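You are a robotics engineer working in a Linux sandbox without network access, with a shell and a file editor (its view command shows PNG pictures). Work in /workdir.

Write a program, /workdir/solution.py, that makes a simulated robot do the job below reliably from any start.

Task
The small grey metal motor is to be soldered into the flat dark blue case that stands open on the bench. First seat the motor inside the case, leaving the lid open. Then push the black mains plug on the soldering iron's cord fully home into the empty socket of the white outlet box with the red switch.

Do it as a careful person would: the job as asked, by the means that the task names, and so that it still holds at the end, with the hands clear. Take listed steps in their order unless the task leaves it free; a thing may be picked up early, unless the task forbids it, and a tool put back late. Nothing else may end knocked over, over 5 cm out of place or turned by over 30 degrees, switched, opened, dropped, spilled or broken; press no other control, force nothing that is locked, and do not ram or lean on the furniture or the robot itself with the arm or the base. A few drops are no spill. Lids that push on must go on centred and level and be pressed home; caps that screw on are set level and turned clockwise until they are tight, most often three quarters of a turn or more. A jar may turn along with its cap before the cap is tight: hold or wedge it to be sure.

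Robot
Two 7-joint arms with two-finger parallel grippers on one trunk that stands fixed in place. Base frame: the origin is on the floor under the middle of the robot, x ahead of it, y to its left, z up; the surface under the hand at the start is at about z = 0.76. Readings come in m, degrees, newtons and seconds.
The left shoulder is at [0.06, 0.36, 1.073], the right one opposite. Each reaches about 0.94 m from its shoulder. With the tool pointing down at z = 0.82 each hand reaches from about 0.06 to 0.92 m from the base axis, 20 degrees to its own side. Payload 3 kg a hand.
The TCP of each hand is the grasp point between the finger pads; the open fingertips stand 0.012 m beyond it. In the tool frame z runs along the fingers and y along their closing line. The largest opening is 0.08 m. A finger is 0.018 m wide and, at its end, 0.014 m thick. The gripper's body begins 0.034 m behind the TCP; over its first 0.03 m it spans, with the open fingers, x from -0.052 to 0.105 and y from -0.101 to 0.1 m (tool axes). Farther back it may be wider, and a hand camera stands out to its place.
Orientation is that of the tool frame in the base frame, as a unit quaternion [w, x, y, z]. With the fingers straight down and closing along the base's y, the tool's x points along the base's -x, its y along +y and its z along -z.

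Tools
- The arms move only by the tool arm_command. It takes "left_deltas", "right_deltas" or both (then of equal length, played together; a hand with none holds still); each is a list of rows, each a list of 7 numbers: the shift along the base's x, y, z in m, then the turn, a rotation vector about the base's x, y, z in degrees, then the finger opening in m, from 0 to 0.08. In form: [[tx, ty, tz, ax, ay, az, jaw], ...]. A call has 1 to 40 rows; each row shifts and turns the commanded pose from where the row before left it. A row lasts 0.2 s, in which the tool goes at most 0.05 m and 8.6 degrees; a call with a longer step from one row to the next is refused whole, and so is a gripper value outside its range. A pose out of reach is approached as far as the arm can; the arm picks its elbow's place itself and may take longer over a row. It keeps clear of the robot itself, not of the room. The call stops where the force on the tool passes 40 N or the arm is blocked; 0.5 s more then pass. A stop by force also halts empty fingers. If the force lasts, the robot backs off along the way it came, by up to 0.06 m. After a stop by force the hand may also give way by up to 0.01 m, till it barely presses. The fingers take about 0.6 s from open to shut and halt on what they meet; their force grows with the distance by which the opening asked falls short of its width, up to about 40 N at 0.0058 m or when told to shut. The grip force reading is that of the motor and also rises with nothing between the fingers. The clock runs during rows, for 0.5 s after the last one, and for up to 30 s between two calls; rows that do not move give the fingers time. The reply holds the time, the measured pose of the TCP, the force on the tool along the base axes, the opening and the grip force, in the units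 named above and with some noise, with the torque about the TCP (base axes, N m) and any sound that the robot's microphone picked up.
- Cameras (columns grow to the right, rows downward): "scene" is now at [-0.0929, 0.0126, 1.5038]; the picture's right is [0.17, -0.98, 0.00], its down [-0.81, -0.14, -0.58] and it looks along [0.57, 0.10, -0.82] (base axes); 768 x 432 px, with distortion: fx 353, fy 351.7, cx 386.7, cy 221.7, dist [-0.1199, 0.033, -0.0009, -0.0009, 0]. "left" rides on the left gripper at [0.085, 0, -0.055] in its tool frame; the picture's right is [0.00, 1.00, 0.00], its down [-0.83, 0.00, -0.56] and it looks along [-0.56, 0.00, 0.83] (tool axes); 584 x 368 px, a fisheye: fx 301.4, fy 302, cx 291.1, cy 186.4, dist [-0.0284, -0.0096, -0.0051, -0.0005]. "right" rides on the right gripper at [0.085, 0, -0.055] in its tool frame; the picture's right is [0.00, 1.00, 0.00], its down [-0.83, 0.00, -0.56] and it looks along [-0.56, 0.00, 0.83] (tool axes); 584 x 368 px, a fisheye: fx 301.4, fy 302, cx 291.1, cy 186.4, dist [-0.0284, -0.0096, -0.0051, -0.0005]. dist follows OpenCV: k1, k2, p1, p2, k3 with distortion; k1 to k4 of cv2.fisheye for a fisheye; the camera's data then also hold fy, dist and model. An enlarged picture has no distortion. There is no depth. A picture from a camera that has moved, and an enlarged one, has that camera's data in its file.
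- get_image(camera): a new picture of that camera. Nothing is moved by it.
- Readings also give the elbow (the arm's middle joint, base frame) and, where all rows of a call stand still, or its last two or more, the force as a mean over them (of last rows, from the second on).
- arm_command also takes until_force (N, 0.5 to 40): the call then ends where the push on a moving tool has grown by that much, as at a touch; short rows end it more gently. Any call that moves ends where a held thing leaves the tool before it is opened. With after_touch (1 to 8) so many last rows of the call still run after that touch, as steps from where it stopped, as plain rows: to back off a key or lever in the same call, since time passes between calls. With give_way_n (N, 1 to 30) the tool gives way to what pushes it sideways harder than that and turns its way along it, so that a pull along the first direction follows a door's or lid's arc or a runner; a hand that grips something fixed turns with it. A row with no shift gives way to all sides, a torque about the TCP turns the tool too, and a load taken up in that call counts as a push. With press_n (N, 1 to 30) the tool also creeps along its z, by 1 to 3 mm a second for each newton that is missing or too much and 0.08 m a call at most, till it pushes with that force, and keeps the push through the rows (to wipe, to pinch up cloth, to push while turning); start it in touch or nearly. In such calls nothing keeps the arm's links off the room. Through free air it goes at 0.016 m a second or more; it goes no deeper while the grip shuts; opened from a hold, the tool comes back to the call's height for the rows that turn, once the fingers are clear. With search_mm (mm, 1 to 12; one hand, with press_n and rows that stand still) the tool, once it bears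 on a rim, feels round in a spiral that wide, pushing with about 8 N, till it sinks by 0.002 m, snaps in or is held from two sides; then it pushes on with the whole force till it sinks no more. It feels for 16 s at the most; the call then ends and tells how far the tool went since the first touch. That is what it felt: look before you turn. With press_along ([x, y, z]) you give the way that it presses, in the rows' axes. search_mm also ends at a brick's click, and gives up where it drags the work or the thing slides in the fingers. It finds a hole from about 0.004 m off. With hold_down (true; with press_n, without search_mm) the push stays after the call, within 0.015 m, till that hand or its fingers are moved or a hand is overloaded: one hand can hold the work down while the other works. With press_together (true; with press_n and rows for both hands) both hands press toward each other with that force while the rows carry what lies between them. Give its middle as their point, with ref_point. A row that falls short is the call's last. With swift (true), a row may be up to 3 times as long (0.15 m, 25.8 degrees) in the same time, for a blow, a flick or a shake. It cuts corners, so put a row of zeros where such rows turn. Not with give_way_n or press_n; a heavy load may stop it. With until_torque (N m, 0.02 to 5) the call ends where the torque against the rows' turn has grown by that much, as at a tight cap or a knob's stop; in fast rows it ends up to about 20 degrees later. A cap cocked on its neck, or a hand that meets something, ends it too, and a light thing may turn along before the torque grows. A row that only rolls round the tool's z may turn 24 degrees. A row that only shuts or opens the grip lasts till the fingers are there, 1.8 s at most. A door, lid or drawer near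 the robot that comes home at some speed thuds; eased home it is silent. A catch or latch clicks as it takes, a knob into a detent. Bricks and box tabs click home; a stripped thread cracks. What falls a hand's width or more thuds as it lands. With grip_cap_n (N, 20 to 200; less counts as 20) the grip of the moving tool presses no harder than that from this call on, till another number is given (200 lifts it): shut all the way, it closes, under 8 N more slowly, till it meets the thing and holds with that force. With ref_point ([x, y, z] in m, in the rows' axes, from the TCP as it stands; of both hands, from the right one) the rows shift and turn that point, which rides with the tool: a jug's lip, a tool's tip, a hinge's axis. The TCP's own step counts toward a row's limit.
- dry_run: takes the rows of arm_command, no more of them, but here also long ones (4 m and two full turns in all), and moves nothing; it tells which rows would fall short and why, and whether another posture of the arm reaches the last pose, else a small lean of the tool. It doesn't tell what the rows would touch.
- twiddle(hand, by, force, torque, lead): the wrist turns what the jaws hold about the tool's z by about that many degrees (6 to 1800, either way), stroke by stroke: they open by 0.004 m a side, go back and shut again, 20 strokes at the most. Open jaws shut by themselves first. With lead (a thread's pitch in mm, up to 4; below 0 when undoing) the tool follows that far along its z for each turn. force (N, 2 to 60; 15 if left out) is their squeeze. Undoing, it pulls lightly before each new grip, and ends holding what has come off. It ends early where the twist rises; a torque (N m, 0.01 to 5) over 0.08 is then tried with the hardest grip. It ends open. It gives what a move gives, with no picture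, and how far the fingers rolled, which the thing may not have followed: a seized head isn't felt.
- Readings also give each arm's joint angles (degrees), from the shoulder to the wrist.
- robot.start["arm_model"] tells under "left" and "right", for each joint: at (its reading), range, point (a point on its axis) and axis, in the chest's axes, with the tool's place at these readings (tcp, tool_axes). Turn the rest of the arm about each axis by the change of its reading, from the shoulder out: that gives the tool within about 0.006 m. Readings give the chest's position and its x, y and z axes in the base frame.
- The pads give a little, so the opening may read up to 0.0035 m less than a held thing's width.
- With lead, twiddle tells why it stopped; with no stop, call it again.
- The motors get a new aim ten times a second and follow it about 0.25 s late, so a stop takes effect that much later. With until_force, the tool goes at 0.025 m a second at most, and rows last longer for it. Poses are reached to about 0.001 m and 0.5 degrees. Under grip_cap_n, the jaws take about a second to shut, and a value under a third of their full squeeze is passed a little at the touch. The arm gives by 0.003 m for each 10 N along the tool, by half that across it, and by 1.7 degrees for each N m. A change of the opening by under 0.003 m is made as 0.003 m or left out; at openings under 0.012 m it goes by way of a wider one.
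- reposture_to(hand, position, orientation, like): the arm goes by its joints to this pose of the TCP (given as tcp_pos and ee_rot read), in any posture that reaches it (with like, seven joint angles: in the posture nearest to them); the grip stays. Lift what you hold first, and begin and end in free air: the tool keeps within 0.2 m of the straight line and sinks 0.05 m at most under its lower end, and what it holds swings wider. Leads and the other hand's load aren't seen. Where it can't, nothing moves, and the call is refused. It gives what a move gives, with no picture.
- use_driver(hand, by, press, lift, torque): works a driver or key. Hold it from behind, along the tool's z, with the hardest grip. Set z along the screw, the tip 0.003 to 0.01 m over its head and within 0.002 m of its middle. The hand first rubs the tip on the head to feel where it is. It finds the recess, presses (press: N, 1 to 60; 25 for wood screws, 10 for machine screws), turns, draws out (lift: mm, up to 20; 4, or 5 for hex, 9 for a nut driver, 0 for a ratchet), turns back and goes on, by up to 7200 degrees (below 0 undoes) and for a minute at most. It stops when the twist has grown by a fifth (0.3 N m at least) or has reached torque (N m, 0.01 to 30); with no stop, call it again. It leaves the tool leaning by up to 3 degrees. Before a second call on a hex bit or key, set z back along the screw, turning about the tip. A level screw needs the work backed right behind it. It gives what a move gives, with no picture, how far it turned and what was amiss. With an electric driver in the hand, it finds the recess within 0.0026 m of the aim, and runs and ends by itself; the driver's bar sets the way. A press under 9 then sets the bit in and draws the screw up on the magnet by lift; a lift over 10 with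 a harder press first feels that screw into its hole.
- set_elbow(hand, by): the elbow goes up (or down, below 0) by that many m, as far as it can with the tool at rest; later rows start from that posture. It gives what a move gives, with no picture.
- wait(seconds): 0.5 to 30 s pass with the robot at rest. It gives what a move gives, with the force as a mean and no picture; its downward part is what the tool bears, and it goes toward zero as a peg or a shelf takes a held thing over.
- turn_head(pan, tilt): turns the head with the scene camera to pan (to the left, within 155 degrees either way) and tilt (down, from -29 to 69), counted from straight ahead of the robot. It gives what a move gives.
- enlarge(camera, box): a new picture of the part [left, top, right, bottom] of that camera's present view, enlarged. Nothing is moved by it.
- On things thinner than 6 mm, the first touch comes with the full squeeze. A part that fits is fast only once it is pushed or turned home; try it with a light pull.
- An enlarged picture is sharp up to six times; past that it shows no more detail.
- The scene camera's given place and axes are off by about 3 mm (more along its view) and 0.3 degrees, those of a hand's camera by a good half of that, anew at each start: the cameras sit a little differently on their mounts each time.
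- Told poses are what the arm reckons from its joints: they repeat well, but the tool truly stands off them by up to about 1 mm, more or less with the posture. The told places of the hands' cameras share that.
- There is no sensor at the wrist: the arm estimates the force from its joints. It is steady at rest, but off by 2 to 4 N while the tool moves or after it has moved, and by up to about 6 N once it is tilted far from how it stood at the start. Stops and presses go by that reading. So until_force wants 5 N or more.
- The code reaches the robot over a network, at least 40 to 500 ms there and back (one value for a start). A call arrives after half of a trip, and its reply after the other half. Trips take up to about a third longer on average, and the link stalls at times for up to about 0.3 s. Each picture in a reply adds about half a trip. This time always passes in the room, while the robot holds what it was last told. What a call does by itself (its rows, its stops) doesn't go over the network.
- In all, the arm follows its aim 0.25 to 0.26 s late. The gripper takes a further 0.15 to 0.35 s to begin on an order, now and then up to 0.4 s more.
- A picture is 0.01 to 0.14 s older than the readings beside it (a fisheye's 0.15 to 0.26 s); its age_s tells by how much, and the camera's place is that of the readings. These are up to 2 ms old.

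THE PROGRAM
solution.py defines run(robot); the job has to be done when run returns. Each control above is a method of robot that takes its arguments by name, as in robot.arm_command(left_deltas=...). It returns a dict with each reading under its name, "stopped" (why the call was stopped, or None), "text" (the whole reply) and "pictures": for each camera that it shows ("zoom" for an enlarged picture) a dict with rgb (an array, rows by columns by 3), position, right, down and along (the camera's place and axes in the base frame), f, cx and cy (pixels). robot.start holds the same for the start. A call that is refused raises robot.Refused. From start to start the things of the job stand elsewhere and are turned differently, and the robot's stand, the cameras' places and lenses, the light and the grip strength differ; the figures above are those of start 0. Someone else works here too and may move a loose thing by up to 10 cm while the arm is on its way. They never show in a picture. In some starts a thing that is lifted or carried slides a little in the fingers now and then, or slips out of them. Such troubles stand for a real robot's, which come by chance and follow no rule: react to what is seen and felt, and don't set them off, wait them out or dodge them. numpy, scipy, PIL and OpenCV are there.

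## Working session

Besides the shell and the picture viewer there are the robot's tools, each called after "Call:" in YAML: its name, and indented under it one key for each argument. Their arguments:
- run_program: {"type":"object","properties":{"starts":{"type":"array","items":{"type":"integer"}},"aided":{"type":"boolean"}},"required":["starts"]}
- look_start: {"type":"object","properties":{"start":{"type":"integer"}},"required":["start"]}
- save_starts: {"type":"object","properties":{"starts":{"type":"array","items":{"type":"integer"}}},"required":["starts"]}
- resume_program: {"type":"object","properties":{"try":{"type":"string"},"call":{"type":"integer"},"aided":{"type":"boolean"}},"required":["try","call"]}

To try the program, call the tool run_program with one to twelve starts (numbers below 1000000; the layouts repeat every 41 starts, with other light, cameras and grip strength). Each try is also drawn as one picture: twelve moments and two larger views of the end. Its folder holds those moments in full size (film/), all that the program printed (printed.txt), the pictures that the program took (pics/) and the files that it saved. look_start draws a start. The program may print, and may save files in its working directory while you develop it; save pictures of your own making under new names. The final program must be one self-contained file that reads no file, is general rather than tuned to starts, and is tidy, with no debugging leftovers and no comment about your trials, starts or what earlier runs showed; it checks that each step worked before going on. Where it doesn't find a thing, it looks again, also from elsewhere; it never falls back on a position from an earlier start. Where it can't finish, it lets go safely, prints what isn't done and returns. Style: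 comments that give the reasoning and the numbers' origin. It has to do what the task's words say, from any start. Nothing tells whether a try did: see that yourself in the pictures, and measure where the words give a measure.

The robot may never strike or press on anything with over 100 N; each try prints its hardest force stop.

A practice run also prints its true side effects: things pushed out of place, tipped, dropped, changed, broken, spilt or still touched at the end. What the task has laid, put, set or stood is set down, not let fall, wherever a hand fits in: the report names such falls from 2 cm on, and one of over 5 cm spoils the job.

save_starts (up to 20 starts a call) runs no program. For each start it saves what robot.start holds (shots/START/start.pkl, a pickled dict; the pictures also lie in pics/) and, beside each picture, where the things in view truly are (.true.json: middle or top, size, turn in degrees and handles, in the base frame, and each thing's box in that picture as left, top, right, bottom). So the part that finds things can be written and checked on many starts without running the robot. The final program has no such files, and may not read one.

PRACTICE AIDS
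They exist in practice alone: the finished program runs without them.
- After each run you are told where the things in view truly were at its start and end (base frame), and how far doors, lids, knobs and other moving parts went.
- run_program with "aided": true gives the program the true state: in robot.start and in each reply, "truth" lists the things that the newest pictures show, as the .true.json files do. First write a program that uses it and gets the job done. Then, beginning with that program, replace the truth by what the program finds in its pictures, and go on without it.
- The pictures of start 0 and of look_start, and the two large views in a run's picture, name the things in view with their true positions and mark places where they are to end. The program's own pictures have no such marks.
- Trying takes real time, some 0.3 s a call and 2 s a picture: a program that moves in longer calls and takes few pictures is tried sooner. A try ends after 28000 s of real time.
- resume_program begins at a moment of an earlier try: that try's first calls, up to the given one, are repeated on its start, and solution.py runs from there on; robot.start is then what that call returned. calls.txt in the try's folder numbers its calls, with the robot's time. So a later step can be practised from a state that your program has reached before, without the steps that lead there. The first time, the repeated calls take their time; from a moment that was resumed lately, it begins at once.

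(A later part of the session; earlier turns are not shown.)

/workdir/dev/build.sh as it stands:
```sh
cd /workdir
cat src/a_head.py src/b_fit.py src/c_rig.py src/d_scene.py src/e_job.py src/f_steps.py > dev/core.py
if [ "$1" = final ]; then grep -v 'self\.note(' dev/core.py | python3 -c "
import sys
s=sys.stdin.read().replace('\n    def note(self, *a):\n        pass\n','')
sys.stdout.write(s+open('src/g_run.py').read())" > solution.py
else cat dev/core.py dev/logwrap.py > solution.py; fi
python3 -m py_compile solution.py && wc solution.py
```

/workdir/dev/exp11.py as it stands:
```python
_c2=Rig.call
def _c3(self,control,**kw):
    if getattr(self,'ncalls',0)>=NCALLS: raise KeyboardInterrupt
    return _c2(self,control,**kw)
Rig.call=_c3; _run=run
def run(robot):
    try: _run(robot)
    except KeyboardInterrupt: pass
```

```bash
cd /workdir && cat dev/exp7.py; cat dev/probe.py | head -20; grep -n 'def ' src/f_steps.py
```

```text
def run(robot):
    st=pickle.load(open('/workdir/shots/%d/start.pkl'%START,'rb'))
    robot.start['arm_model']=st['arm_model']; robot.start.setdefault('truth',[])
    pickle.dump(('start',{},_pack(robot.start)),REC)
    J=Job(robot); J.rig.heading={'left':90,'right':-90}
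    J.rig.aim={h:J.rig.pose(h) for h in SIDE}
    def stop(): raise KeyboardInterrupt
    if MOTOR_ONLY: J.plug_in=stop
    try: J.work()
    except KeyboardInterrupt: print('motor done')
    except Exception: print('CRASH',traceback.format_exc()[-600:])
def run(robot):
    s = robot.start
    print([l for l in s["text"].split("\n") if not l.startswith(("right", "chest", "head", "left_ee", "left joints"))])
    print([(t["name"], t["centre"], t.get("yaw"), t.get("now")) for t in s.get("truth", []) if "case" in t["name"]])
6:    def __init__(self, robot):
19:    def transit(self, hand, goal):
28:    def go(self, hand, goal):
41:    def inner_first(self, hands):
45:    def rest(self, *hands):
55:    def survey(self):
73:    def withdraw(self, hand):
90:    def free_spots(self, hand, pitch, boxes, obstacles):
112:    def set_down(self, hand, pitch):
132:    def let_go(self):
145:    def choose(self, plans, obstacles):
160:    def rehearse(self, batch, obstacles):
176:    def pick_plans(self, hand, grasp, cost, openings, obstacles):
195:    def reach_for(self, thing, make_plan):
224:    def fetch(self, thing, make_plan):
236:    def motor_places(self, obstacles):
250:    def motor_carries(self, plan, places):
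272:    def motor_plan(self):
294:    def laying_plan(self):
308:    def centring_plan(self, height):
332:    def rake_motor(self):
345:    def seat_motor(self):
379:    def pose_for(self, held, tips, tilt=0.0):
386:    def least_pitch(self, hand, held, slack=0.0):
394:    def plugging_hands(self):
406:    def socket_free(self, case, hands, room=0.0):
411:    def swing_arc(self, held, wanted, y):
423:    def outlet_way(self, hand, joints, held, wanted, case, least_room=0.0):
441:    def plug_carries(self, plan, ending):
460:    def plug_plan(self, plugging=True):
470:    def plugging_plans(self, obstacles):
491:    def righting_plans(self, obstacles):
510:    def look_at_holes(self, hand):
518:    def straighten_plug(self, hand):
543:    def enter_socket(self, hand, held):
560:    def push(self, hand, held, rest_load):
585:    def press_home(self, hand, held, rest_load):
603:    def best_hold(self, hand):
612:    def plug_in(self):
650:    def case_in_the_way(self):
659:    def case_offset(self, case):
665:    def case_places(self, hands, around):
676:    def case_plan(self, hands):
694:    def shift_case(self, plan):
713:    def put_case_back(self):
721:    def lid_route(self, heading, most_lean, y):
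737:    def open_lid(self):
761:    def undone(self):
770:    def work(self):
797:    def note(self, *a):
```

```bash
cd /workdir && sed -n 1,378p src/f_steps.py; sed -n 755,800p src/f_steps.py
```

```text
# ----------------------------------------------------------------- the job

class Job:
    """The steps of the job, and the rounds of looking and doing that lead through them."""

    def __init__(self, robot):
        self.rig = Rig(robot)
        self.seen = Scene(self.rig)
        self.failed_grasps = []
        self.middle = 0.0       # the y about which the work lies
        self.carried = None     # the thing that a hand holds in the air
        self.case_home = None   # where the case stood before the plug's turn came
        self.layings_left = 3   # after these, a motor on its end is seated as it stands
        self.rakings_left = 4   # after these, one that fell into the case is left where it lies
        self.motor_laid = self.plug_pushed = False

    # ---- getting about

    def transit(self, hand, goal):
        """A route over everything on the bench. The hand turns with the fingers
        straight down, where it reaches equally far at every heading."""
        model, start = self.rig.models[hand], self.rig.pose(hand)
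        if apart(goal, start) < 0.08 and start[2] > HOVER - 0.01:
            return list(np.linspace(start, goal, 5))
        over = [model.drawn_in(upright(raised(end, HOVER + 0.03))) for end in (start, goal)]
        return [start, raised(start, HOVER), *over, goal]

    def go(self, hand, goal):
        """Take the empty hand to a pose in free air; by its joints if a straight
        way is out of the wrist's range."""
        if apart(self.rig.pose(hand), goal) < 0.01:
            return
        self.rig.jaw[hand] = 0.08
        route = self.transit(hand, goal)
        if self.rig.can_follow(hand, route[1:]):
            self.rig.move(hand, route[1:] + [goal], speed=0.24)
        else:
            self.rig.move(hand, [self.rig.models[hand].drawn_in(raised(route[0], HOVER + 0.1))])
            self.rig.swing(hand, goal)

    def inner_first(self, hands):
        """The hand that is further across moves first, as it may block the other."""
        return sorted(hands, key=lambda hand: SIDE[hand] * (self.rig.pose(hand)[1] - self.middle))

    def rest(self, *hands):
        """Beside the shoulders: out of the other arm's way and of the head's view. The elbow
        drifts from move to move, till routes end at the joints' stops, so here it is put back."""
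        for hand in self.inner_first(hands):
            pose = np.array([0.36, 0.56 * SIDE[hand], 1.08, 115 * SIDE[hand], -20, 0])
            self.go(hand, pose)
            if np.abs(self.rig.joints(hand) - self.rig.models[hand].posture(pose)).max() > 12:
                with contextlib.suppress(Setback):      # if refused, the next plan starts from here
                    self.rig.swing(hand, pose)

    def survey(self):
        """Look at the bench from the head and from both sides; from 0.3 m up, the
        hands' cameras take in all of it. What isn't found is looked for again
        from further forward and from further back."""
        if self.seen.socket is None:
            self.rest(*SIDE)
            self.seen.find_socket()
        x, self.middle = self.seen.socket[:2]
        for back, aside in ((0.28, 0.21), (0.17, 0.17), (0.44, 0.24)):
            for hand in self.inner_first(SIDE):
                pose = np.array([x - back, self.middle + aside * SIDE[hand], 1.05, 90 * SIDE[hand], 0, 0])
                self.go(hand, self.rig.models[hand].drawn_in(pose))
            missing = self.seen.survey(plug_wanted=self.motor_laid)
            if not missing:
                return
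        self.seen.doubted = []
        raise Setback(f"the {missing} isn't to be seen")

    def withdraw(self, hand):
        """Let go, opening only by 6 mm a side, and leave the bench."""
        rig = self.rig
        rig.unload(hand)
        if rig.jaw[hand] == 0:
            rig.grip(hand, rig.gap(hand) + 0.013)
            if self.carried:
                self.seen.released(self.carried, rig.pose(hand))
            self.carried = None
        pose, model = rig.pose(hand), rig.models[hand]
        if pose[2] < CARRY - 0.005:
            _, free, out = way_out(pose, hand_boxes(rig.jaw[hand]), self.seen.obstacles(), self.seen.case)
            if model.overreach(shifted(pose, out)) > 0:
                free, out = UP * 0.03, UP * 0.09
            free, out = shifted(pose, free), shifted(pose, out)
            rig.move(hand, [free, out, model.drawn_in(raised(out, HOVER))], speed=0.08)

    def free_spots(self, hand, pitch, boxes, obstacles):
        """Other places on the bench as hand poses, with their cost. The hand needs
        room there, and the thing room to be taken again from any side. Near ones with
        little turn are best, towards where it first lay: a cord that is drawn out drags the
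        case along. A bent one topples the plug, so a toppled plug is turned in line with it.
        One that is wound round the case would shut the lid if it were wound further."""
        seen, pose, steps = self.seen, self.rig.pose(hand), np.arange(-0.21, 0.22, 0.03)
        root = seen.along_cord() if self.carried == "plug" and seen.plug_toppled() else None
        wound = self.carried == "plug" and seen.cord_bearing(pose) < -135
        for dx, dy, turned in itertools.product(steps, steps, range(-90, 91, 30)):
            spot = np.r_[pose[:2] + [dx, dy], BENCH + 0.01, pose[3] + turned, pitch, 0]
            on_bench = 0.35 < spot[0] < seen.socket[0] - 0.1 and abs(spot[1]) < 0.35
            if on_bench and spacing(spot, pose) > 0.04 and self.rig.models[hand].overreach(spot) < -0.02:
                room = min(CLEAR, *(hand_room(raised(spot, BENCH + z), boxes, obstacles) for z in (0.03, 0.06, 0.1)))
                around = min(0.125, np.linalg.norm(obstacles[:, :2] - spot[:2], axis=1).min())
                way = 7 * spacing(spot, pose) + 3 * spacing(spot, seen.first_seen[self.carried])
                way -= wound * wrap(bearing(spot[:2] - seen.case[:2]) - bearing(pose[:2] - seen.case[:2])) / 70
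                bend = turned / 2
                if root is not None:
                    bend = wrap(bearing(thing_axes(seen.plug)[:, 0]) + turned - bearing(spot[:2] - root))
                yield way + abs(bend) / 30 - 200 * room - 20 * around, spot

    def set_down(self, hand, pitch):
        """Lower what the hand holds onto a free spot; failing that, straight down."""
        rig, pose, model = self.rig, self.rig.pose(hand), self.rig.models[hand]
        boxes = np.r_[hand_boxes(0.05), LOADS[self.carried]]
        obstacles = self.seen.obstacles("clutter", *(("plug", "cord") if self.carried == "motor" else ("motor",)))
        spots = list(self.free_spots(hand, pitch, boxes, obstacles))
        for least in (CLOSE, OUT_OF_REACH):
            plans = []
            for cost, spot in spots:
                over = [model.drawn_in(raised(end, CARRY)) for end in (pose, upright((pose + spot) / 2), spot)]
                legs = [Leg([pose, shifted(pose, UP * 0.02), over[0]], boxes, OUT_OF_REACH),
                        Leg([*over, raised(spot, BENCH + 0.06)], boxes, least),
                        Leg([raised(spot, BENCH + 0.06), raised(spot, BENCH + 0.02)], boxes, OUT_OF_REACH)]
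                plans.append(Plan(cost, hand, 0.0, legs, None))
            if plan := self.choose(plans, obstacles):
                rig.move(hand, [pose for leg in plan.legs[:2] for pose in leg.route[1:]], speed=0.1)
                break
        rig.move(hand, [shifted(rig.pose(hand), UP * (BENCH + 0.01 - rig.pose(hand)[2]))], speed=0.02, touch=6)
        self.withdraw(hand)

    def let_go(self):
        """Leave nothing in the hands, and the hands in free air."""
        for hand in SIDE:
            if self.rig.jaw[hand] == 0:
                self.rig.nudge(hand, np.zeros(6))       # fingers that lost hold shut meanwhile
                if self.carried and self.rig.gap(hand) > 0.012:
                    self.rig.unload(hand)
                    self.set_down(hand, self.rig.pose(hand)[4])
        for hand in SIDE:
            self.withdraw(hand)

    # ---- choosing a grasp

    def choose(self, plans, obstacles):
        """The cheapest plan that the model and the robot can both follow. Plans are
        rehearsed in batches, until none of the rest promises to be much cheaper."""
        plans, passed = sorted(plans, key=lambda plan: plan.cost)[:1500], []
        while plans or passed:
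            if passed and (not plans or passed[0].cost <= plans[0].cost + 0.15):
                plan = passed.pop(0)
                if self.rig.can_follow(plan.hand, [pose for leg in plan.legs for pose in leg.route[1:]]):
                    return plan
                continue
            batch = [plan for plan in plans if (plan.hand, len(plan.legs)) == (plans[0].hand, len(plans[0].legs))][:20]
            plans = [plan for plan in plans if not any(plan is taken for taken in batch)]
            passed = sorted(passed + self.rehearse(batch, obstacles), key=lambda plan: plan.cost)
        return None

    def rehearse(self, batch, obstacles):
        """Those of one hand's plans that pass on the model, at their full cost."""
        hand = batch[0].hand
        joints = self.rig.joints(hand)
        for i in range(len(batch[0].legs)):
            legs = [plan.legs[i] for plan in batch]
            joints, rooms = try_routes(self.rig.models[hand], joints, [leg.route for leg in legs],
                                       [leg.boxes for leg in legs], obstacles)
            fits = rooms > legs[0].least
            batch = [plan._replace(cost=plan.cost + 0.3 * tightness(room - legs[0].least))
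                     for plan, room, fit in zip(batch, rooms, fits) if fit]
            joints = joints[fits]
            if not batch:
                break
        return batch

    def pick_plans(self, hand, grasp, cost, openings, obstacles):
        """Plans up to the lift for one grasp: over to it, and down and up. A narrow
        opening, a long way and a grasp like one that failed all add to the cost."""
        for opening in openings:
            boxes = hand_boxes(opening)
            if self.rig.models[hand].overreach(grasp) > 0 or hand_room(grasp, boxes, obstacles) < CLOSE:
                continue
            room, free, out = way_out(grasp, boxes, obstacles, self.seen.case)
            if room < CLOSE:
                continue
            extra = tightness(room) + 15 * (openings[0] - opening)
            extra += 0.5 * sum(np.abs(wrap(failed - grasp)[3:5]).max() < 8 for failed in self.failed_grasps) ** 2
            for wound in windings(grasp, hand):
                near, back = shifted(wound, free), shifted(wound, out)
                there = self.transit(hand, raised(back, HOVER))
                legs = [Leg(there, hand_boxes(0.08), CLEAR),
                        Leg([there[-1], back, near, wound, near, back], boxes, CLOSE)]
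                yield Plan(cost + extra + 0.3 * min(apart(there[0], there[-1]), 0.4), hand, opening, legs, wound)

    def reach_for(self, thing, make_plan):
        """Go over the thing, plan anew from a close look, and put the open fingers round
        it; it may be moved until the last moment. Returns the plan with the rest of the way."""
        rig, looked_with = self.rig, None
        self.seen.doubted.append(getattr(self.seen, thing))     # until it is in the hand
        self.rest(*SIDE)
        for _ in range(5):
            plan = make_plan()
            if plan is None:
                raise Setback(f"found no way to take the {thing}")
            hand, (hover, back, near) = plan.hand, plan.legs[1].route[:3]
            if hand == looked_with and apart(rig.pose(hand), hover) < 0.05:
                break
            self.rest(other(hand))
            rig.jaw[hand] = 0.08
            rig.move(hand, plan.legs[0].route[1:] + [hover], speed=0.24)
            self.seen.look_closely(hand, thing)
            looked_with = hand
        else:
            raise Setback(f"no way to take the {thing} holds up to a close look")
        rig.jaw[hand] = plan.opening
        rig.move(hand, [hover, hover, back, back], speed=0.12)
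        rig.move(hand, [near, near], speed=0.08)
        self.failed_grasps.append(plan.grasp)       # until it is known to hold
        self.seen.confirm(hand, thing)
        if rig.move(hand, [plan.grasp], speed=0.025, touch=10) and (rig.pose(hand) - plan.grasp)[2] > 0.004:
            raise Setback(f"the fingers met something above the {thing}")
        return plan

    def fetch(self, thing, make_plan):
        """Take the thing and lift it. Returns the plan with the rest of the way."""
        plan = self.reach_for(thing, make_plan)
        if not GAPS[thing][0] < self.rig.grip(plan.hand, 0.0, GRIPS[thing]) < GAPS[thing][1]:
            raise Setback(f"the fingers didn't close on the {thing} as they should")
        self.failed_grasps.pop()
        self.carried, self.seen.doubted = thing, []
        self.rig.move(plan.hand, plan.legs[1].route[-2:], speed=0.08)
        return plan

    # ---- the motor

    def motor_places(self, obstacles):
        """Hand poses that lay the motor down near the middle of the case, as
        (cost, pose, the two shifts out). The hand is far wider than the case, so
        its long side must run along the lid, and it leans away from it."""
        places, boxes = [], hand_boxes(0.036)
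        for heading, pitch, x in itertools.product(ALONG_LID, PITCHES, (0.002, 0.008, 0.013)):
            spot = np.array([x, 0, CASE_FLOOR + pad_lift(pitch)]) + MOTOR_AHEAD * level(heading)
            pose = np.r_[on_case(self.seen.case, spot), self.seen.case[2] + heading, pitch, 0]
            if hand_room(pose, boxes, obstacles) > 0.004:
                room, free, out = way_out(pose, boxes, obstacles, self.seen.case)
                if room > 0.004:
                    places.append((1.5 * tightness(room) + 15 * x + 0.1 * (heading % 180 != 0), pose, free, out))
        return places

    def motor_carries(self, plan, places):
        """The plan, carried on to each of the places: low over the bench, low at
        first, or over the lid all the way."""
        model, boxes, (there, down) = self.rig.models[plan.hand], hand_boxes(0.036), plan.legs
        for cost, place, free, out in places:
            # A motor that is let go askew drops at one end: 4 mm at 15 degrees.
            askew = abs(place[4] - plan.grasp[4])
            if askew > 16 or model.overreach(place) > 0:
                continue
            for wound in windings(shifted(place, UP * 0.012 * np.sin(np.radians(askew))), plan.hand):
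                near, back = shifted(wound, free), shifted(wound, out)
                for extra, first, last in ((0, SKIM, SKIM), (0.15, SKIM, CARRY), (0.35, CARRY, CARRY)):
                    start, end = down.route[-2 if first == SKIM else -1], near if last == SKIM else back
                    lifted, above = raised(start, first), raised(end, last)
                    halfway = np.r_[(lifted + above)[:2] / 2, first, wound[3], above[4] / 2, 0]
                    way = [start, lifted, model.drawn_in(upright(lifted)), model.drawn_in(halfway), above]
                    legs = [there, down._replace(route=[*down.route[:-1], start]),
                            Leg(way, np.r_[boxes, LOADS["motor"]], CLEAR),
                            Leg([above, end, near, wound, near, back], boxes, CLOSE)]
                    extra += 0.02 * askew + 0.001 * abs(wound[3] - start[3])
                    yield plan._replace(cost=plan.cost + cost + extra, legs=legs)

    def motor_plan(self):
        """Across the motor's body if there is room, else by its ends. The cord comes to
        no harm if brushed, and the clutter's shape is known only roughly, so they may
        be given up. If no grasp suits the case, the motor is first moved to a freer place."""
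        motor = self.seen.motor
        if self.seen.in_case(motor):
            return self.centring_plan(CASE_FLOOR)
        for soft in (("clutter", "plug", "cord"), ("clutter", "plug"), ("plug",)):
            obstacles, picks = self.seen.obstacles(*soft), []
            for hand, aside, pitch in itertools.product(SIDE, (0, 180, 90, 270), PITCHES):
                by_ends = aside % 180 != 0
                spot = motor[:3] + UP * (pad_lift(pitch) - MOTOR_RADIUS)
                spot += level(motor[3]) * MOTOR_SHAFT / 2 if by_ends else level(motor[3] + aside) * MOTOR_AHEAD
                cost = 0.3 + 0.9 * by_ends + 0.004 * abs(pitch) - 0.5 * SIDE[hand] * motor[1]
                picks += self.pick_plans(hand, np.r_[spot, motor[3] + aside, pitch, 0], cost,
                                         (0.046,) if by_ends else (0.04, 0.03), obstacles)
            places = self.motor_places(obstacles)
            plan = self.choose([plan for pick in picks for plan in self.motor_carries(pick, places)], obstacles)
            if plan:
                return plan
        return self.choose([pick._replace(aside=pick.grasp[4]) for pick in picks], obstacles)

    def laying_plan(self):
        """To lay down a motor that has landed on its end. Its body falls on its side from a tilt
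        of 39 degrees on, so the hand pitches by 55 or more between taking it and letting it go."""
        motor, swings = self.seen.motor, ((45, -25), (30, -25), (0, 55), (-10, 55), (-20, 55))
        for soft in (("clutter", "plug", "cord"), ("clutter", "plug"), ("plug",)):
            obstacles, plans = self.seen.obstacles(*soft), []
            for hand, heading, (pitch, release) in itertools.product(SIDE, range(0, 360, 30), swings):
                grasp = np.r_[motor[:3] + UP * (pad_lift(45) - MOTOR_BODY / 2), heading, pitch, 0]
                picks = self.pick_plans(hand, grasp, -0.01 * abs(release - pitch), (0.04, 0.03), obstacles)
                plans += [pick._replace(aside=release) for pick in picks]
            if plan := self.choose(plans, obstacles):
                return plan
        return None

    def centring_plan(self, height):
        """To bring a motor that has fallen into the case to its middle, the fingers reaching down
        to that height. The hand has to lie along the lid, so they go round the motor however it
        is turned; their 18 mm let them be 6 mm off its middle. The narrowest hold is the best."""
        motor, case, plans = self.seen.motor, self.seen.case, []
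        inside = wall_skin(case, CASE_WALL + 0.002)     # the case is placed to about 2 mm
        obstacles = np.r_[self.seen.obstacles("plug"), inside]
        outline = np.concatenate(convex_parts("motor", motor[None]), 1)[0] - motor[:3]
        to_middle = (on_case(case, np.array([0.004, 0, 0])) - motor[:3]) * [1, 1, 0]
        for hand, heading, pitch, off in itertools.product(SIDE, ALONG_LID, PITCHES, (0, 0.006, -0.006)):
            ahead, across, _ = turn("z", case[2] + heading).T
            width, edge = np.ptp(outline @ across), (outline @ across).min()
            spot = motor[:3] + across * (edge + width / 2) + ahead * off
            grasp = np.r_[spot[:2], BENCH + height + pad_lift(pitch), case[2] + heading, pitch, 0]
            cost = 50 * (width + abs(off)) + 0.004 * abs(pitch)
            for pick in self.pick_plans(hand, grasp, cost, (width + 0.012, width + 0.006), obstacles):
                there, down = pick.legs
                back, near, place = (shifted(pose, to_middle) for pose in down.route[1:4])
                legs = [there, down._replace(route=[*down.route[:-1], down.route[2]]),
                        down._replace(route=[down.route[2], near]),
                        down._replace(route=[near, near, near, place, near, back])]
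                plans.append(pick._replace(legs=legs))
        return self.choose(plans, np.r_[obstacles, self.seen.clutter]) or self.choose(plans, obstacles)

    def rake_motor(self):
        """Next to a wall of the case there is no room for a finger. But the motor
        stands 8 mm proud of the rim, so open fingers push it away from there."""
        self.rakings_left -= 1
        if self.rakings_left < 0:
            self.motor_laid = True
            raise Setback("the motor fell into the case and can't be taken again, so it stays as it fell")
        plan = self.reach_for("motor", lambda: self.centring_plan(CASE[2]))
        self.rig.move(plan.hand, [plan.legs[3].route[3]], speed=0.02, touch=8)
        self.failed_grasps.pop()
        self.seen.released("motor", self.rig.pose(plan.hand))
        self.withdraw(plan.hand)

    def seat_motor(self):
        """Carry the motor to the case and lower it until it touches the floor.
        One that fell into the case is taken and set down as well."""
        rig, self.motor_laid = self.rig, False
        self.rest(*SIDE)
        fell_in = self.seen.in_case(self.seen.motor)
        if fell_in and self.motor_plan() is None:
            return self.rake_motor()
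        # If it couldn't be taken for the plug beside it, that is moved aside.
        if self.seen.plug_by_motor() and self.seen.doubts(self.seen.motor) and not fell_in:
            plan = self.fetch("plug", lambda: self.plug_plan(plugging=False))
        elif self.seen.motor_on_end() and self.layings_left:
            self.layings_left -= 1
            plan = self.fetch("motor", lambda: self.laying_plan() or self.motor_plan())
        else:
            plan = self.fetch("motor", self.motor_plan)
        if plan.aside is not None:
            return self.set_down(plan.hand, plan.aside)
        hand, (_, end, near, place, _, back) = plan.hand, plan.legs[3].route
        for route, speed in ((plan.legs[2].route[1:], 0.15), ([end, near], 0.08)):
            rig.move(hand, route + route[-1:], speed)
            self.seen.confirm(hand)
        # Aimed 2 mm into the floor, so that the motor is surely down. Resting
        # on the case's rim, it would stop 12 mm short.
        rig.move(hand, [shifted(place, UP * -0.002)], speed=0.02, touch=6)
        if rig.gap(hand) < 0.015 or (rig.pose(hand) - place)[2] > 0.01:
            raise Setback("the motor didn't come down on the case's floor")
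        rig.grip(hand, rig.gap(hand) + 0.012)
        self.carried, self.motor_laid = None, True
        self.seen.released("motor", place)
        rig.move(hand, [near, back, raised(back, HOVER)], speed=0.08)

    # ---- the way of the plug

        rig.move(hand, plan.legs[0].route[1:] + [before, before], speed=0.15)
        rig.move(hand, arc, speed=0.02, touch=8)
        rig.move(hand, [shifted(rig.pose(hand), 0.01 * level(case[2])), after], speed=0.05)

    # ---- the whole

    def undone(self):
        """The steps that the last survey shows are left, with what is amiss."""
        seen = self.seen
        steps = [(seen.case[3] > LID_OPEN - 3, self.open_lid, "the lid isn't fully open"),
                 (self.motor_laid and seen.motor_in_case(), self.seat_motor, "the motor isn't seated in the case"),
                 (self.plug_pushed and seen.plug_in_socket(), self.plug_in, "the plug isn't home in the socket"),
                 (self.case_offset(seen.case) < 0.88, self.put_case_back, "the case is out of its place")]
        return {step: what for done, step, what in steps if not done}

    def work(self):
        """Each round looks at the bench and takes the first step that is left. A plug
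        that falls badly takes a few rounds to stand up again, hence its many tries.
        A lid that won't stay open doesn't hold up the rest; it gets another try once the cord has moved."""
        tries = {self.open_lid: 2, self.seat_motor: 12, self.plug_in: 16, self.put_case_back: 3}
        left, blind_rounds = {self.survey: "the motor isn't seated and the plug isn't in"}, 0
        while blind_rounds < 4:
            try:
                blind_rounds += 1
                self.let_go()
                self.survey()
                left, blind_rounds = self.undone(), 0
                steps = [step for step in left if tries[step] or step != self.open_lid]
                if not steps or not tries[steps[0]]:
                    break
                tries[self.open_lid] += steps[0] == self.plug_in and not tries[self.open_lid]
                tries[steps[0]] -= 1
                steps[0]()
            except (Setback, ValueError) as setback:        # the latter: nothing to choose from
                print(f"Setback: {setback}")
        else:
            with contextlib.suppress(Setback):
                self.let_go()
        if self.rakings_left < 0:
            left[self.rake_motor] = "the motor fell into the case and wasn't set down"
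        print("Not done, as last seen: " + "; ".join(left.values()) if left else "Done.")

    def note(self, *a):
        pass
```

```bash
cd /workdir && bash dev/build.sh && (echo; echo NCALLS=190; cat dev/exp11.py) >> solution.py && python3 -m py_compile solution.py; cp dev/core.py dev/cores/075.py
```

```text
  1979  13017 107292 solution.py
```

Call:
run_program:
  starts: [189,226]
  aided: true

```text
start 189: the program ran to its end; ended at 285 s after 177 calls; force stops 0; side effects: none; picture: runs/075_start189/film.png
truly, at the start (base frame, m): small motor middle [0.305, 0.156, 0.77], turned 113.0 degrees; flat bit case middle [0.587, 0.177, 0.768], turned -118.0 degrees; soldering iron plug middle [0.666, -0.043, 0.781], turned 45.0 degrees; socket middle [0.885, 0.04, 0.79], turned -90.0 degrees; blue bottle cap middle [0.75, -0.295, 0.871], turned -90.0 degrees; steel parts dish middle [0.67, -0.18, 0.77], turned -90.0 degrees; alcohol bottle middle [0.75, -0.295, 0.818], turned -90.0 degrees; white solvent dish middle [0.59, -0.29, 0.777], turned -90.0 degrees; bit case lid middle [0.608, 0.216, 0.816], turned to 95.0 degrees (shut 0.0, open 95.0); large screwdriver middle [0.71, 0.335, 0.771], turned -15.0 degrees; spliced stiff wire middle [0.772, -0.194, 0.763], turned -82.0 degrees; nipper handle middle [0.716, 0.34, 0.778], turned to 29.8 degrees (shut 0.0, open 30.0); wire nippers middle [0.708, 0.387, 0.767], turned 5.0 degrees; soldering iron cord middle [0.656, 0.261, 0.769]; test lamp middle [0.84, -0.145, 0.784], turned -85.0 degrees; small screwdriver middle [0.733, 0.292, 0.767], turned -18.0 degrees
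truly, at the end (base frame, m): small motor middle [0.586, 0.177, 0.775], turned 62.0 degrees; flat bit case middle [0.587, 0.177, 0.768], turned -118.0 degrees; soldering iron plug middle [0.885, 0.04, 0.804], turned -90.0 degrees; socket middle [0.885, 0.04, 0.79], turned -90.0 degrees; bit case lid middle [0.608, 0.216, 0.816], turned to 95.0 degrees (shut 0.0, open 95.0); blue bottle cap middle [0.75, -0.295, 0.871], turned -90.0 degrees; soldering iron cord middle [0.683, 0.269, 0.773]; steel parts dish middle [0.67, -0.18, 0.77], turned -90.0 degrees; large screwdriver middle [0.71, 0.335, 0.771], turned -15.0 degrees; white solvent dish middle [0.59, -0.29, 0.777], turned -90.0 degrees; nipper handle middle [0.716, 0.34, 0.778], turned to 29.8 degrees (shut 0.0, open 30.0); alcohol bottle middle [0.75, -0.295, 0.818], turned -90.0 degrees; small screwdriver middle [0.733, 0.292, 0.767], turned -18.0 degrees; wire nippers middle [0.708, 0.387, 0.767], turned 5.0 degrees; spliced stiff wire middle [0.772, -0.194, 0.763], turned -82.0 degrees; red test probe middle [0.77, 0.369, 0.77], turned -138.0 degrees
truly, parts that move: bit case lid turns from 0 (shut) to 95 (open) degrees: 95 at the start, 95 to 95 on the way, 95 at the end; nipper handle turns from 0 (shut) to 30 (open) degrees: 29.8 at the start, 29.8 to 29.8 on the way, 29.8 at the end; tweezer leaf turns from 0 (shut) to 3 (open) degrees: 3.2 at the start, 3.2 to 3.2 on the way, 3.2 at the end; bench outlet switch turns from -12 (shut) to 12 (open) degrees: -12 at the start, -12 to -12 on the way, -12 at the end; stand solder reel turns from -720 (shut) to 720 (open) degrees: 0 at the start, 0 to 0 on the way, 0 at the end; salvage drawer slides from 0 (shut) to 105 (open) mm: 0 at the start, 0 to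 0 on the way, 0 at the end; cells drawer slides from 0 (shut) to 105 (open) mm: 0 at the start, 0 to 0 on the way, 0 at the end; resistors drawer slides from 0 (shut) to 105 (open) mm: 0 at the start, 0 to 0 on the way, 0 at the end
Setback: stopped in row 3 (left hand): the held thing left the tool; the commanded pose is now the measured one
pushed 0.804 True; Done.

start 226: the program ran to its end; ended at 281 s after 190 calls; force stops 0; side effects: none; picture: runs/075_start226/film.png
truly, at the start (base frame, m): small motor middle [0.698, 0.089, 0.771], turned 115.0 degrees; flat bit case middle [0.694, -0.017, 0.768], turned -146.0 degrees; soldering iron plug middle [0.654, 0.091, 0.781], turned -17.0 degrees; socket middle [0.885, 0.04, 0.79], turned -90.0 degrees; blue bottle cap middle [0.75, -0.295, 0.871], turned -90.0 degrees; steel parts dish middle [0.67, -0.18, 0.77], turned -90.0 degrees; white solvent dish middle [0.59, -0.29, 0.777], turned -90.0 degrees; alcohol bottle middle [0.75, -0.295, 0.818], turned -90.0 degrees; spliced stiff wire middle [0.772, -0.194, 0.763], turned -82.0 degrees; bit case lid middle [0.73, 0.008, 0.816], turned to 95.0 degrees (shut 0.0, open 95.0); test lamp middle [0.84, -0.145, 0.784], turned -85.0 degrees; large screwdriver middle [0.71, 0.335, 0.771], turned -15.0 degrees; soldering iron cord middle [0.595, 0.283, 0.764]; nipper handle middle [0.715, 0.34, 0.778], turned to 29.8 degrees (shut 0.0, open 30.0); wire nippers middle [0.708, 0.387, 0.767], turned 5.0 degrees; small screwdriver middle [0.733, 0.292, 0.767], turned -18.0 degrees
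truly, at the end (base frame, m): small motor middle [0.701, -0.012, 0.775], turned -55.0 degrees; flat bit case middle [0.694, -0.017, 0.768], turned -146.0 degrees; soldering iron plug middle [0.634, 0.159, 0.781], turned -94.0 degrees; socket middle [0.885, 0.04, 0.79], turned -90.0 degrees; blue bottle cap middle [0.75, -0.295, 0.871], turned -90.0 degrees; steel parts dish middle [0.67, -0.18, 0.77], turned -90.0 degrees; white solvent dish middle [0.59, -0.29, 0.777], turned -90.0 degrees; alcohol bottle middle [0.75, -0.295, 0.818], turned -90.0 degrees; bit case lid middle [0.73, 0.008, 0.816], turned to 95.0 degrees (shut 0.0, open 95.0); spliced stiff wire middle [0.772, -0.194, 0.763], turned -82.0 degrees; test lamp middle [0.84, -0.145, 0.784], turned -85.0 degrees; bench outlet switch middle [0.886, -0.026, 0.796], turned to -12.0 degrees (shut -12.0, open 12.0); soldering iron middle [0.684, 0.595, 0.772], turned 1.0 degrees; black meter lead middle [0.673, 0.531, 0.763]
truly, parts that move: bit case lid turns from 0 (shut) to 95 (open) degrees: 95 at the start, 95 to 95 on the way, 95 at the end; nipper handle turns from 0 (shut) to 30 (open) degrees: 29.8 at the start, 29.8 to 29.8 on the way, 29.8 at the end; tweezer leaf turns from 0 (shut) to 3 (open) degrees: 3.2 at the start, 3.2 to 3.2 on the way, 3.2 at the end; iron temperature wheel turns from -125 (shut) to 125 (open) degrees: 25 at the start, 25 to 25 on the way, 25 at the end; bench outlet switch turns from -12 (shut) to 12 (open) degrees: -12 at the start, -12 to -12 on the way, -12 at the end; stand solder reel turns from -720 (shut) to 720 (open) degrees: 0 at the start, 0 to 0 on the way, 0 at the end; salvage drawer slides from 0 (shut) to 105 (open) mm: 0 at the start, 0 to 0 on the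 way, 0 at the end; cells drawer slides from 0 (shut) to 105 (open) mm: 0 at the start, 0 to 0 on the way, 0 at the end
Setback: the plug can't be brought to an angle that reaches the socket
```

```bash
cd /workdir && cat > solution.py <<'EOF'
def run(robot):
    s = robot.start
    print([l[:110] for l in s["text"].split("\n") if not l.startswith(("right", "chest", "head", "left_joint", "left_elbow"))])
    for i in range(3):
        for cam in ("left", "scene"):
            r = robot.get_image(camera=cam)
            print(r.get("clock"), [(t["centre"], t.get("yaw"), t.get("tilt")) for t in r.get("truth", []) if "motor" in t["name"]], end=" ")
EOF
```

```text
(no output)
```

Call:
resume_program:
  try: "074_start189"
  call: 122
  aided: true

```text
start 189: the program ran to its end; ended at 219 s after 6 calls; force stops 2, the hardest at 62 N; side effects: small motor is still touched; picture: runs/076_start189/film.png
truly, at the start (base frame, m): small motor middle [0.305, 0.156, 0.77], turned 113.0 degrees; flat bit case middle [0.587, 0.177, 0.768], turned -118.0 degrees; soldering iron plug middle [0.666, -0.043, 0.781], turned 45.0 degrees; socket middle [0.885, 0.04, 0.79], turned -90.0 degrees; blue bottle cap middle [0.75, -0.295, 0.871], turned -90.0 degrees; steel parts dish middle [0.67, -0.18, 0.77], turned -90.0 degrees; alcohol bottle middle [0.75, -0.295, 0.818], turned -90.0 degrees; white solvent dish middle [0.59, -0.29, 0.777], turned -90.0 degrees; bit case lid middle [0.608, 0.216, 0.816], turned to 95.0 degrees (shut 0.0, open 95.0); large screwdriver middle [0.71, 0.335, 0.771], turned -15.0 degrees; spliced stiff wire middle [0.772, -0.194, 0.763], turned -82.0 degrees; nipper handle middle [0.716, 0.34, 0.778], turned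 to 29.8 degrees (shut 0.0, open 30.0); wire nippers middle [0.708, 0.387, 0.767], turned 5.0 degrees; soldering iron cord middle [0.656, 0.261, 0.769]; test lamp middle [0.84, -0.145, 0.784], turned -85.0 degrees; small screwdriver middle [0.733, 0.292, 0.767], turned -18.0 degrees
truly, at the end (base frame, m): small motor middle [0.362, 0.159, 0.775], turned 180.0 degrees; flat bit case middle [0.587, 0.177, 0.768], turned -118.0 degrees; soldering iron plug middle [0.666, -0.043, 0.781], turned 45.0 degrees; socket middle [0.885, 0.04, 0.79], turned -90.0 degrees; bit case lid middle [0.608, 0.216, 0.816], turned to 95.0 degrees (shut 0.0, open 95.0); soldering iron cord middle [0.656, 0.261, 0.769]; large screwdriver middle [0.71, 0.335, 0.771], turned -15.0 degrees; small screwdriver middle [0.733, 0.292, 0.767], turned -18.0 degrees; nipper handle middle [0.716, 0.34, 0.778], turned to 29.8 degrees (shut 0.0, open 30.0); wire nippers middle [0.708, 0.387, 0.767], turned 5.0 degrees
truly, parts that move: bit case lid turns from 0 (shut) to 95 (open) degrees: 95 at the start, 95 to 95 on the way, 95 at the end; nipper handle turns from 0 (shut) to 30 (open) degrees: 29.8 at the start, 29.8 to 29.8 on the way, 29.8 at the end; tweezer leaf turns from 0 (shut) to 3 (open) degrees: 3.2 at the start, 3.2 to 3.2 on the way, 3.2 at the end; bench outlet switch turns from -12 (shut) to 12 (open) degrees: -12 at the start, -12 to -12 on the way, -12 at the end
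['clock: 216.6', 'left_tcp_pos: [0.3618, 0.1576, 0.7759]', 'left_ee_rot: [0.001, 0.892, -0.004, 0.452]', 'left_contact_force: [-1.3, 0.6, 2.9]', 'left_moment: [-0.03, 0.34, -0.29]', 'left_finger_gap: 0.0209', 'left_gripper_force: 18.0', "left joints allow a turn about the tool's z of: [210.0, -130.0]", 'stops so far: 2, the hardest at 62 N', 'stopped in row 13 (left hand): the force on the tool passed its limit at 62 N (the readings are from after the']
None [([0.362, 0.159, 0.776], 180.0, 86)] None [([0.362, 0.159, 0.775], 180.0, 86)] None [([0.362, 0.159, 0.775], 180.0, 86)] None [([0.362, 0.159, 0.775], 180.0, 86)] None [([0.362, 0.159, 0.775], 180.0, 86)] None [([0.362, 0.159, 0.775], 180.0, 86)]
```

Call:
resume_program:
  try: "074_start189"
  call: 159
  aided: true

```text
start 189: the program ran to its end; ended at 292 s after 6 calls; force stops 1, the hardest at 62 N; side effects: none; picture: runs/077_start189/film.png
truly, at the start (base frame, m): small motor middle [0.305, 0.156, 0.77], turned 113.0 degrees; flat bit case middle [0.587, 0.177, 0.768], turned -118.0 degrees; soldering iron plug middle [0.666, -0.043, 0.781], turned 45.0 degrees; socket middle [0.885, 0.04, 0.79], turned -90.0 degrees; blue bottle cap middle [0.75, -0.295, 0.871], turned -90.0 degrees; steel parts dish middle [0.67, -0.18, 0.77], turned -90.0 degrees; alcohol bottle middle [0.75, -0.295, 0.818], turned -90.0 degrees; white solvent dish middle [0.59, -0.29, 0.777], turned -90.0 degrees; bit case lid middle [0.608, 0.216, 0.816], turned to 95.0 degrees (shut 0.0, open 95.0); large screwdriver middle [0.71, 0.335, 0.771], turned -15.0 degrees; spliced stiff wire middle [0.772, -0.194, 0.763], turned -82.0 degrees; nipper handle middle [0.716, 0.34, 0.778], turned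 to 29.8 degrees (shut 0.0, open 30.0); wire nippers middle [0.708, 0.387, 0.767], turned 5.0 degrees; soldering iron cord middle [0.656, 0.261, 0.769]; test lamp middle [0.84, -0.145, 0.784], turned -85.0 degrees; small screwdriver middle [0.733, 0.292, 0.767], turned -18.0 degrees
truly, at the end (base frame, m): small motor middle [0.39, 0.136, 0.771], turned -180.0 degrees; flat bit case middle [0.587, 0.177, 0.768], turned -118.0 degrees; soldering iron plug middle [0.666, -0.043, 0.781], turned 45.0 degrees; socket middle [0.885, 0.04, 0.79], turned -90.0 degrees; bit case lid middle [0.608, 0.216, 0.816], turned to 95.0 degrees (shut 0.0, open 95.0); soldering iron cord middle [0.656, 0.261, 0.769]; large screwdriver middle [0.71, 0.335, 0.771], turned -15.0 degrees; small screwdriver middle [0.733, 0.292, 0.767], turned -18.0 degrees; old toothbrush middle [0.793, 0.354, 0.767], turned -37.0 degrees; steel parts dish middle [0.67, -0.18, 0.77], turned -90.0 degrees; bench outlet switch middle [0.886, -0.026, 0.796], turned to -12.0 degrees (shut -12.0, open 12.0); black bit tray middle [0.922, 0.237, 0.772], turned -93.0 degrees; worn soldering tip middle [0.934, 0.236, 0.767], turned -143.0 degrees; spliced stiff wire middle [0.772, -0.194, 0.763], turned -82.0 degrees; test lamp middle [0.84, -0.145, 0.784], turned -85.0 degrees; black meter lead middle [0.673, 0.531, 0.763]
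truly, parts that move: bit case lid turns from 0 (shut) to 95 (open) degrees: 95 at the start, 95 to 95 on the way, 95 at the end; nipper handle turns from 0 (shut) to 30 (open) degrees: 29.8 at the start, 29.8 to 29.8 on the way, 29.8 at the end; iron temperature wheel turns from -125 (shut) to 125 (open) degrees: 25 at the start, 25 to 25 on the way, 25 at the end; bench outlet switch turns from -12 (shut) to 12 (open) degrees: -12 at the start, -12 to -12 on the way, -12 at the end
['clock: 289.2', 'left_tcp_pos: [0.5646, 0.1388, 0.894]', 'left_ee_rot: [0.148, -0.508, 0.844, 0.092]', 'left_contact_force: [0.0, 0.2, -0.9]', 'left_moment: [0.08, 0.16, -0.11]', 'left_finger_gap: 0.0', 'left_gripper_force: 0.1', "left joints allow a turn about the tool's z of: [310.0, -60.0]", 'stops so far: 2, the hardest at 62 N']
None [([0.39, 0.136, 0.771], -180.0, 43)] None [([0.39, 0.136, 0.771], -180.0, 43)] None [([0.39, 0.136, 0.771], -180.0, 43)] None [([0.39, 0.136, 0.771], -180.0, 43)] None [([0.39, 0.136, 0.771], -180.0, 43)] None [([0.39, 0.136, 0.771], -180.0, 43)]
```

```bash
cd /workdir && cp dev/final_070.py solution.py; cat dev/slips.py | head -40; python3 dev/slips.py 2>&1 | tail -50 | cut -c1-170
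```

```text
import glob,re,pickle,sys
import numpy as np
for d in sorted(glob.glob('runs/*/rec.pkl')):
    name=d.split('/')[1]
    if name<'010': continue
    f=open(d,'rb'); recs=[]
    while True:
        try: recs.append(pickle.load(f))
        except Exception: break
    T={}
    for i,(c,kw,r) in enumerate(recs):
        if isinstance(r,str): continue
        prev=dict(T)
        for t in r.get('truth',[]) or []: T[t['name']]=t
        if r.get('stopped') and 'held thing' in r['stopped']:
            h='left' if 'left_deltas' in kw else 'right'
            tcp=np.array(r[h+'_tcp_pos'])
            def b(T,n): 
                t=T.get(n); return t and (t['centre'],t.get('tilt'))
            # which thing
            pm=prev.get('small motor'); pp=prev.get('soldering iron plug')
            who='motor' if pm and np.linalg.norm(np.array(pm['centre'])-np.array(recs[i-1][2].get(h+'_tcp_pos',[0,0,0]) if not isinstance(recs[i-1][2],str) else [0,0,0]))<0.04 else 'plug'
            n='small motor' if who=='motor' else 'soldering iron plug'
            T2=dict(T); outs=[]
            for j in range(i+1,min(i+6,len(recs))):
                if isinstance(recs[j][2],str): continue
                for t in recs[j][2].get('truth',[]) or []: T2[t['name']]=t
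            print(name,i,who,'tcp',tcp.round(3),r['stopped'][11:18],len(kw[h+'_deltas']),'then',b(T,n),'later',b(T2,n))
019_start4 70 motor tcp [0.726 0.224 0.862] row 6 ( 6 then ([0.702, 0.259, 0.771], 147) later ([0.702, 0.259, 0.771], 147)
019_start7 36 motor tcp [0.604 0.239 0.866] row 6 ( 6 then ([0.569, 0.236, 0.773], 140) later ([0.539, 0.269, 0.772], 18)
020_start13 39 motor tcp [0.366 0.091 0.894] row 7 ( 33 then ([0.328, 0.07, 0.771], 17) later ([0.328, 0.07, 0.771], 17)
021_start17 39 motor tcp [0.5   0.062 0.894] row 8 ( 18 then ([0.481, 0.063, 0.771], 153) later ([0.486, 0.06, 0.771], 174)
022_start21 38 motor tcp [0.706 0.11  0.844] row 5 ( 6 then ([0.677, 0.074, 0.772], 141) later ([0.676, 0.074, 0.772], 134)
024_start55 68 motor tcp [0.501 0.02  0.894] row 11  22 then ([0.419, 0.007, 0.771], 140) later ([0.418, 0.007, 0.771], 135)
024_start55 99 motor tcp [ 0.412 -0.     0.831] row 4 ( 6 then ([0.422, -0.012, 0.771], 126) later ([0.428, -0.017, 0.771], 87)
025_start15 116 plug tcp [0.736 0.074 0.884] row 6 ( 6 then ([0.743, 0.063, 0.781], 10) later ([0.744, 0.063, 0.781], 11)
026_start42 39 motor tcp [0.328 0.07  0.818] row 4 ( 14 then ([0.308, 0.091, 0.771], 70) later ([0.305, 0.1, 0.771], 123)
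027_start51 114 plug tcp [0.609 0.121 0.863] row 5 ( 6 then ([0.61, 0.135, 0.781], 0) later ([0.61, 0.135, 0.781], 0)
027_start52 38 motor tcp [ 0.375 -0.012  0.807] row 3 ( 3 then ([0.373, -0.015, 0.771], 14) later ([0.373, -0.015, 0.771], 14)
027_start52 71 motor tcp [0.526 0.067 0.818] row 11  16 then ([0.513, 0.039, 0.771], 92) later ([0.526, 0.038, 0.771], 160)
027_start57 39 motor tcp [0.461 0.011 0.894] row 13  40 then ([0.425, 0.028, 0.771], 23) later ([0.425, 0.028, 0.771], 23)
027_start59 39 motor tcp [ 0.309 -0.005  0.819] row 2 ( 22 then ([0.313, -0.04, 0.771], 37) later ([0.315, -0.041, 0.771], 50)
027_start63 39 motor tcp [0.35  0.205 0.819] row 4 ( 22 then ([0.348, 0.192, 0.771], 17) later ([0.348, 0.192, 0.771], 17)
027_start63 75 motor tcp [0.444 0.08  0.818] row 10  21 then ([0.446, 0.092, 0.771], 149) later ([0.458, 0.089, 0.771], 85)
028_start52 39 motor tcp [0.528 0.071 0.819] row 9 ( 14 then ([0.488, 0.035, 0.771], 17) later ([0.488, 0.035, 0.771], 17)
028_start52 74 motor tcp [0.487 0.027 0.807] row 3 ( 3 then ([0.486, 0.025, 0.771], 14) later ([0.486, 0.025, 0.771], 14)
028_start52 107 motor tcp [0.534 0.058 0.819] row 12  22 then ([0.492, 0.017, 0.771], 117) later ([0.475, 0.001, 0.771], 14)
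028_start69 38 motor tcp [0.361 0.163 0.809] row 3 ( 3 then ([0.362, 0.162, 0.771], 15) later ([0.362, 0.162, 0.771], 15)
032_start17 69 motor tcp [0.48  0.014 0.894] row 10  20 then ([0.365, 0.049, 0.771], 59) later ([0.365, 0.049, 0.771], 59)
032_start17 104 motor tcp [ 0.455 -0.009  0.819] row 8 ( 18 then ([0.404, 0.013, 0.771], 68) later ([0.404, 0.013, 0.771], 68)
037_start21 74 plug tcp [0.642 0.1   0.86 ] row 5 ( 6 then ([0.656, 0.096, 0.781], 1) later ([0.656, 0.096, 0.781], 1)
037_start21 106 plug tcp [0.641 0.109 0.869] row 6 ( 6 then ([0.645, 0.108, 0.781], 1) later ([0.645, 0.108, 0.781], 1)
052_start118 76 motor tcp [ 0.547 -0.038  0.819] row 4 ( 20 then ([0.507, -0.079, 0.771], 75) later ([0.496, -0.101, 0.771], 150)
052_start118 111 motor tcp [ 0.487 -0.098  0.808] row 3 ( 3 then ([0.501, -0.08, 0.771], 77) later ([0.504, -0.074, 0.771], 42)
059_start9 111 motor tcp [0.702 0.086 0.783] row 1 ( 1 then ([0.7, 0.085, 0.774], 15) later ([0.725, 0.073, 0.802], 15)
075_start189 41 motor tcp [0.308 0.148 0.807] row 3 ( 3 then ([0.312, 0.137, 0.771], 15) later ([0.312, 0.137, 0.771], 15)
```

```bash
cd /workdir && python3 - <<'EOF'
import glob,re
for f in sorted(glob.glob('runs/*/log.txt')):
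    L=open(f).read().replace('\n ',' ').split('\n')
    for i,l in enumerate(L):
        m=re.search(r" M \(\[([-\d.]+), ([-\d.]+), ([-\d.]+)\]",l)
        if m and float(m.group(3))<0.765:
            print(f)
            for k in L[max(0,i-5):i+2]: print('   ',re.sub(' +',' ',k.split(' P (')[0])[:170])
            break
EOF
grep -l "isn't to be seen" runs/*/printed.txt | while read f; do echo $f $(grep -c "left the tool" $f) $(grep -c "motor isn't to be seen" $f); done; echo; cat runs/0[3-7]*/printed.txt | grep -c "left the tool"
```

```text
runs/025_start69/log.txt
    37 48.3 l [0.3622 0.1648 0.7752] [ 2.581e+02 -1.980e+01 1.000e-01] [ 0.6 0.6 -1.3] 0.0198 M ([0.364, 0.172, 0.771], 78.0, 0)
    38 50.1 l [0.3619 0.1643 0.8647] [258.1 -20.3 0. ] [ 1.3 2.2 -0.9] 0.0195 M ([0.363, 0.172, 0.86], 78.0, 5)
    39 52.7 l [0.4076 0.0495 0.8898] [ 2.202e+02 -6.300e+00 -1.000e-01] [-1.2 1.4 -0.3] 0.0 M ([0.287, 0.03, 0.767], 61.0, 90)
    !! 39 arm_command ['heard: thud', 'stopped in row 10 (left hand): the held thing left the tool; the commanded pose is now the measured one']
    # seat_motor [] SETBACK stopped in row 10 (left hand): the held thing left the tool; the commanded pose is now the measured one
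    40 53.9 l [0.4076 0.0495 0.8898] [ 2.202e+02 -6.300e+00 -1.000e-01] [-1.2 1.2 0.8] 0.0 M ([0.288, 0.027, 0.741], -47.0, 90)
    41 55.1 l [0.4076 0.0495 0.8898] [ 2.202e+02 -6.300e+00 -1.000e-01] [-1.1 1.1 0.8] 0.013 M ([0.289, 0.022, 0.741], 136.0, 90)
runs/027_start61/log.txt
    # check motor match 0.98 seen 0.088 shift 2.4 known-err [0.3, -2.2, 0.5] yaw -0.2 tilt 0/0
    # check case match 0.96 seen 0.018 shift 2.6 known-err [-3.1, -2.4] yaw 0.0 lid 94.3/95.0
    44 61.8 l [0.2924 0.1009 0.775 ] [ 2.167e+02 -2.010e+01 1.000e-01] [ 0. -0.4 0.3] 0.0399 M ([0.292, 0.102, 0.77], -143.0, 0)
    45 63.1 l [0.2923 0.1009 0.775 ] [ 2.167e+02 -2.010e+01 1.000e-01] [ 0. -0.5 0.3] 0.0197 M ([0.293, 0.101, 0.771], -143.0, 1)
    46 64.4 l [0.2924 0.0994 0.8042] [216.6 -19.6 -0.3] [-0.7 -1.3 -1.3] 0.0197 M ([0.293, 0.1, 0.8], -143.0, 1)
    47 70.2 l [0.4415 0.1442 0.8254] [ 83.9 -11.7 0. ] [-1.3 0.6 0.4] 0.0 M ([0.416, 0.158, 0.764], -43.0, 90)
    !! 47 arm_command ['stopped in row 25 (left hand): the held thing left the tool; the commanded pose is now the measured one']
runs/027_start61/printed.txt 1 4
runs/031_start34/printed.txt 0 2
runs/074_start189/printed.txt 3 4

110
```

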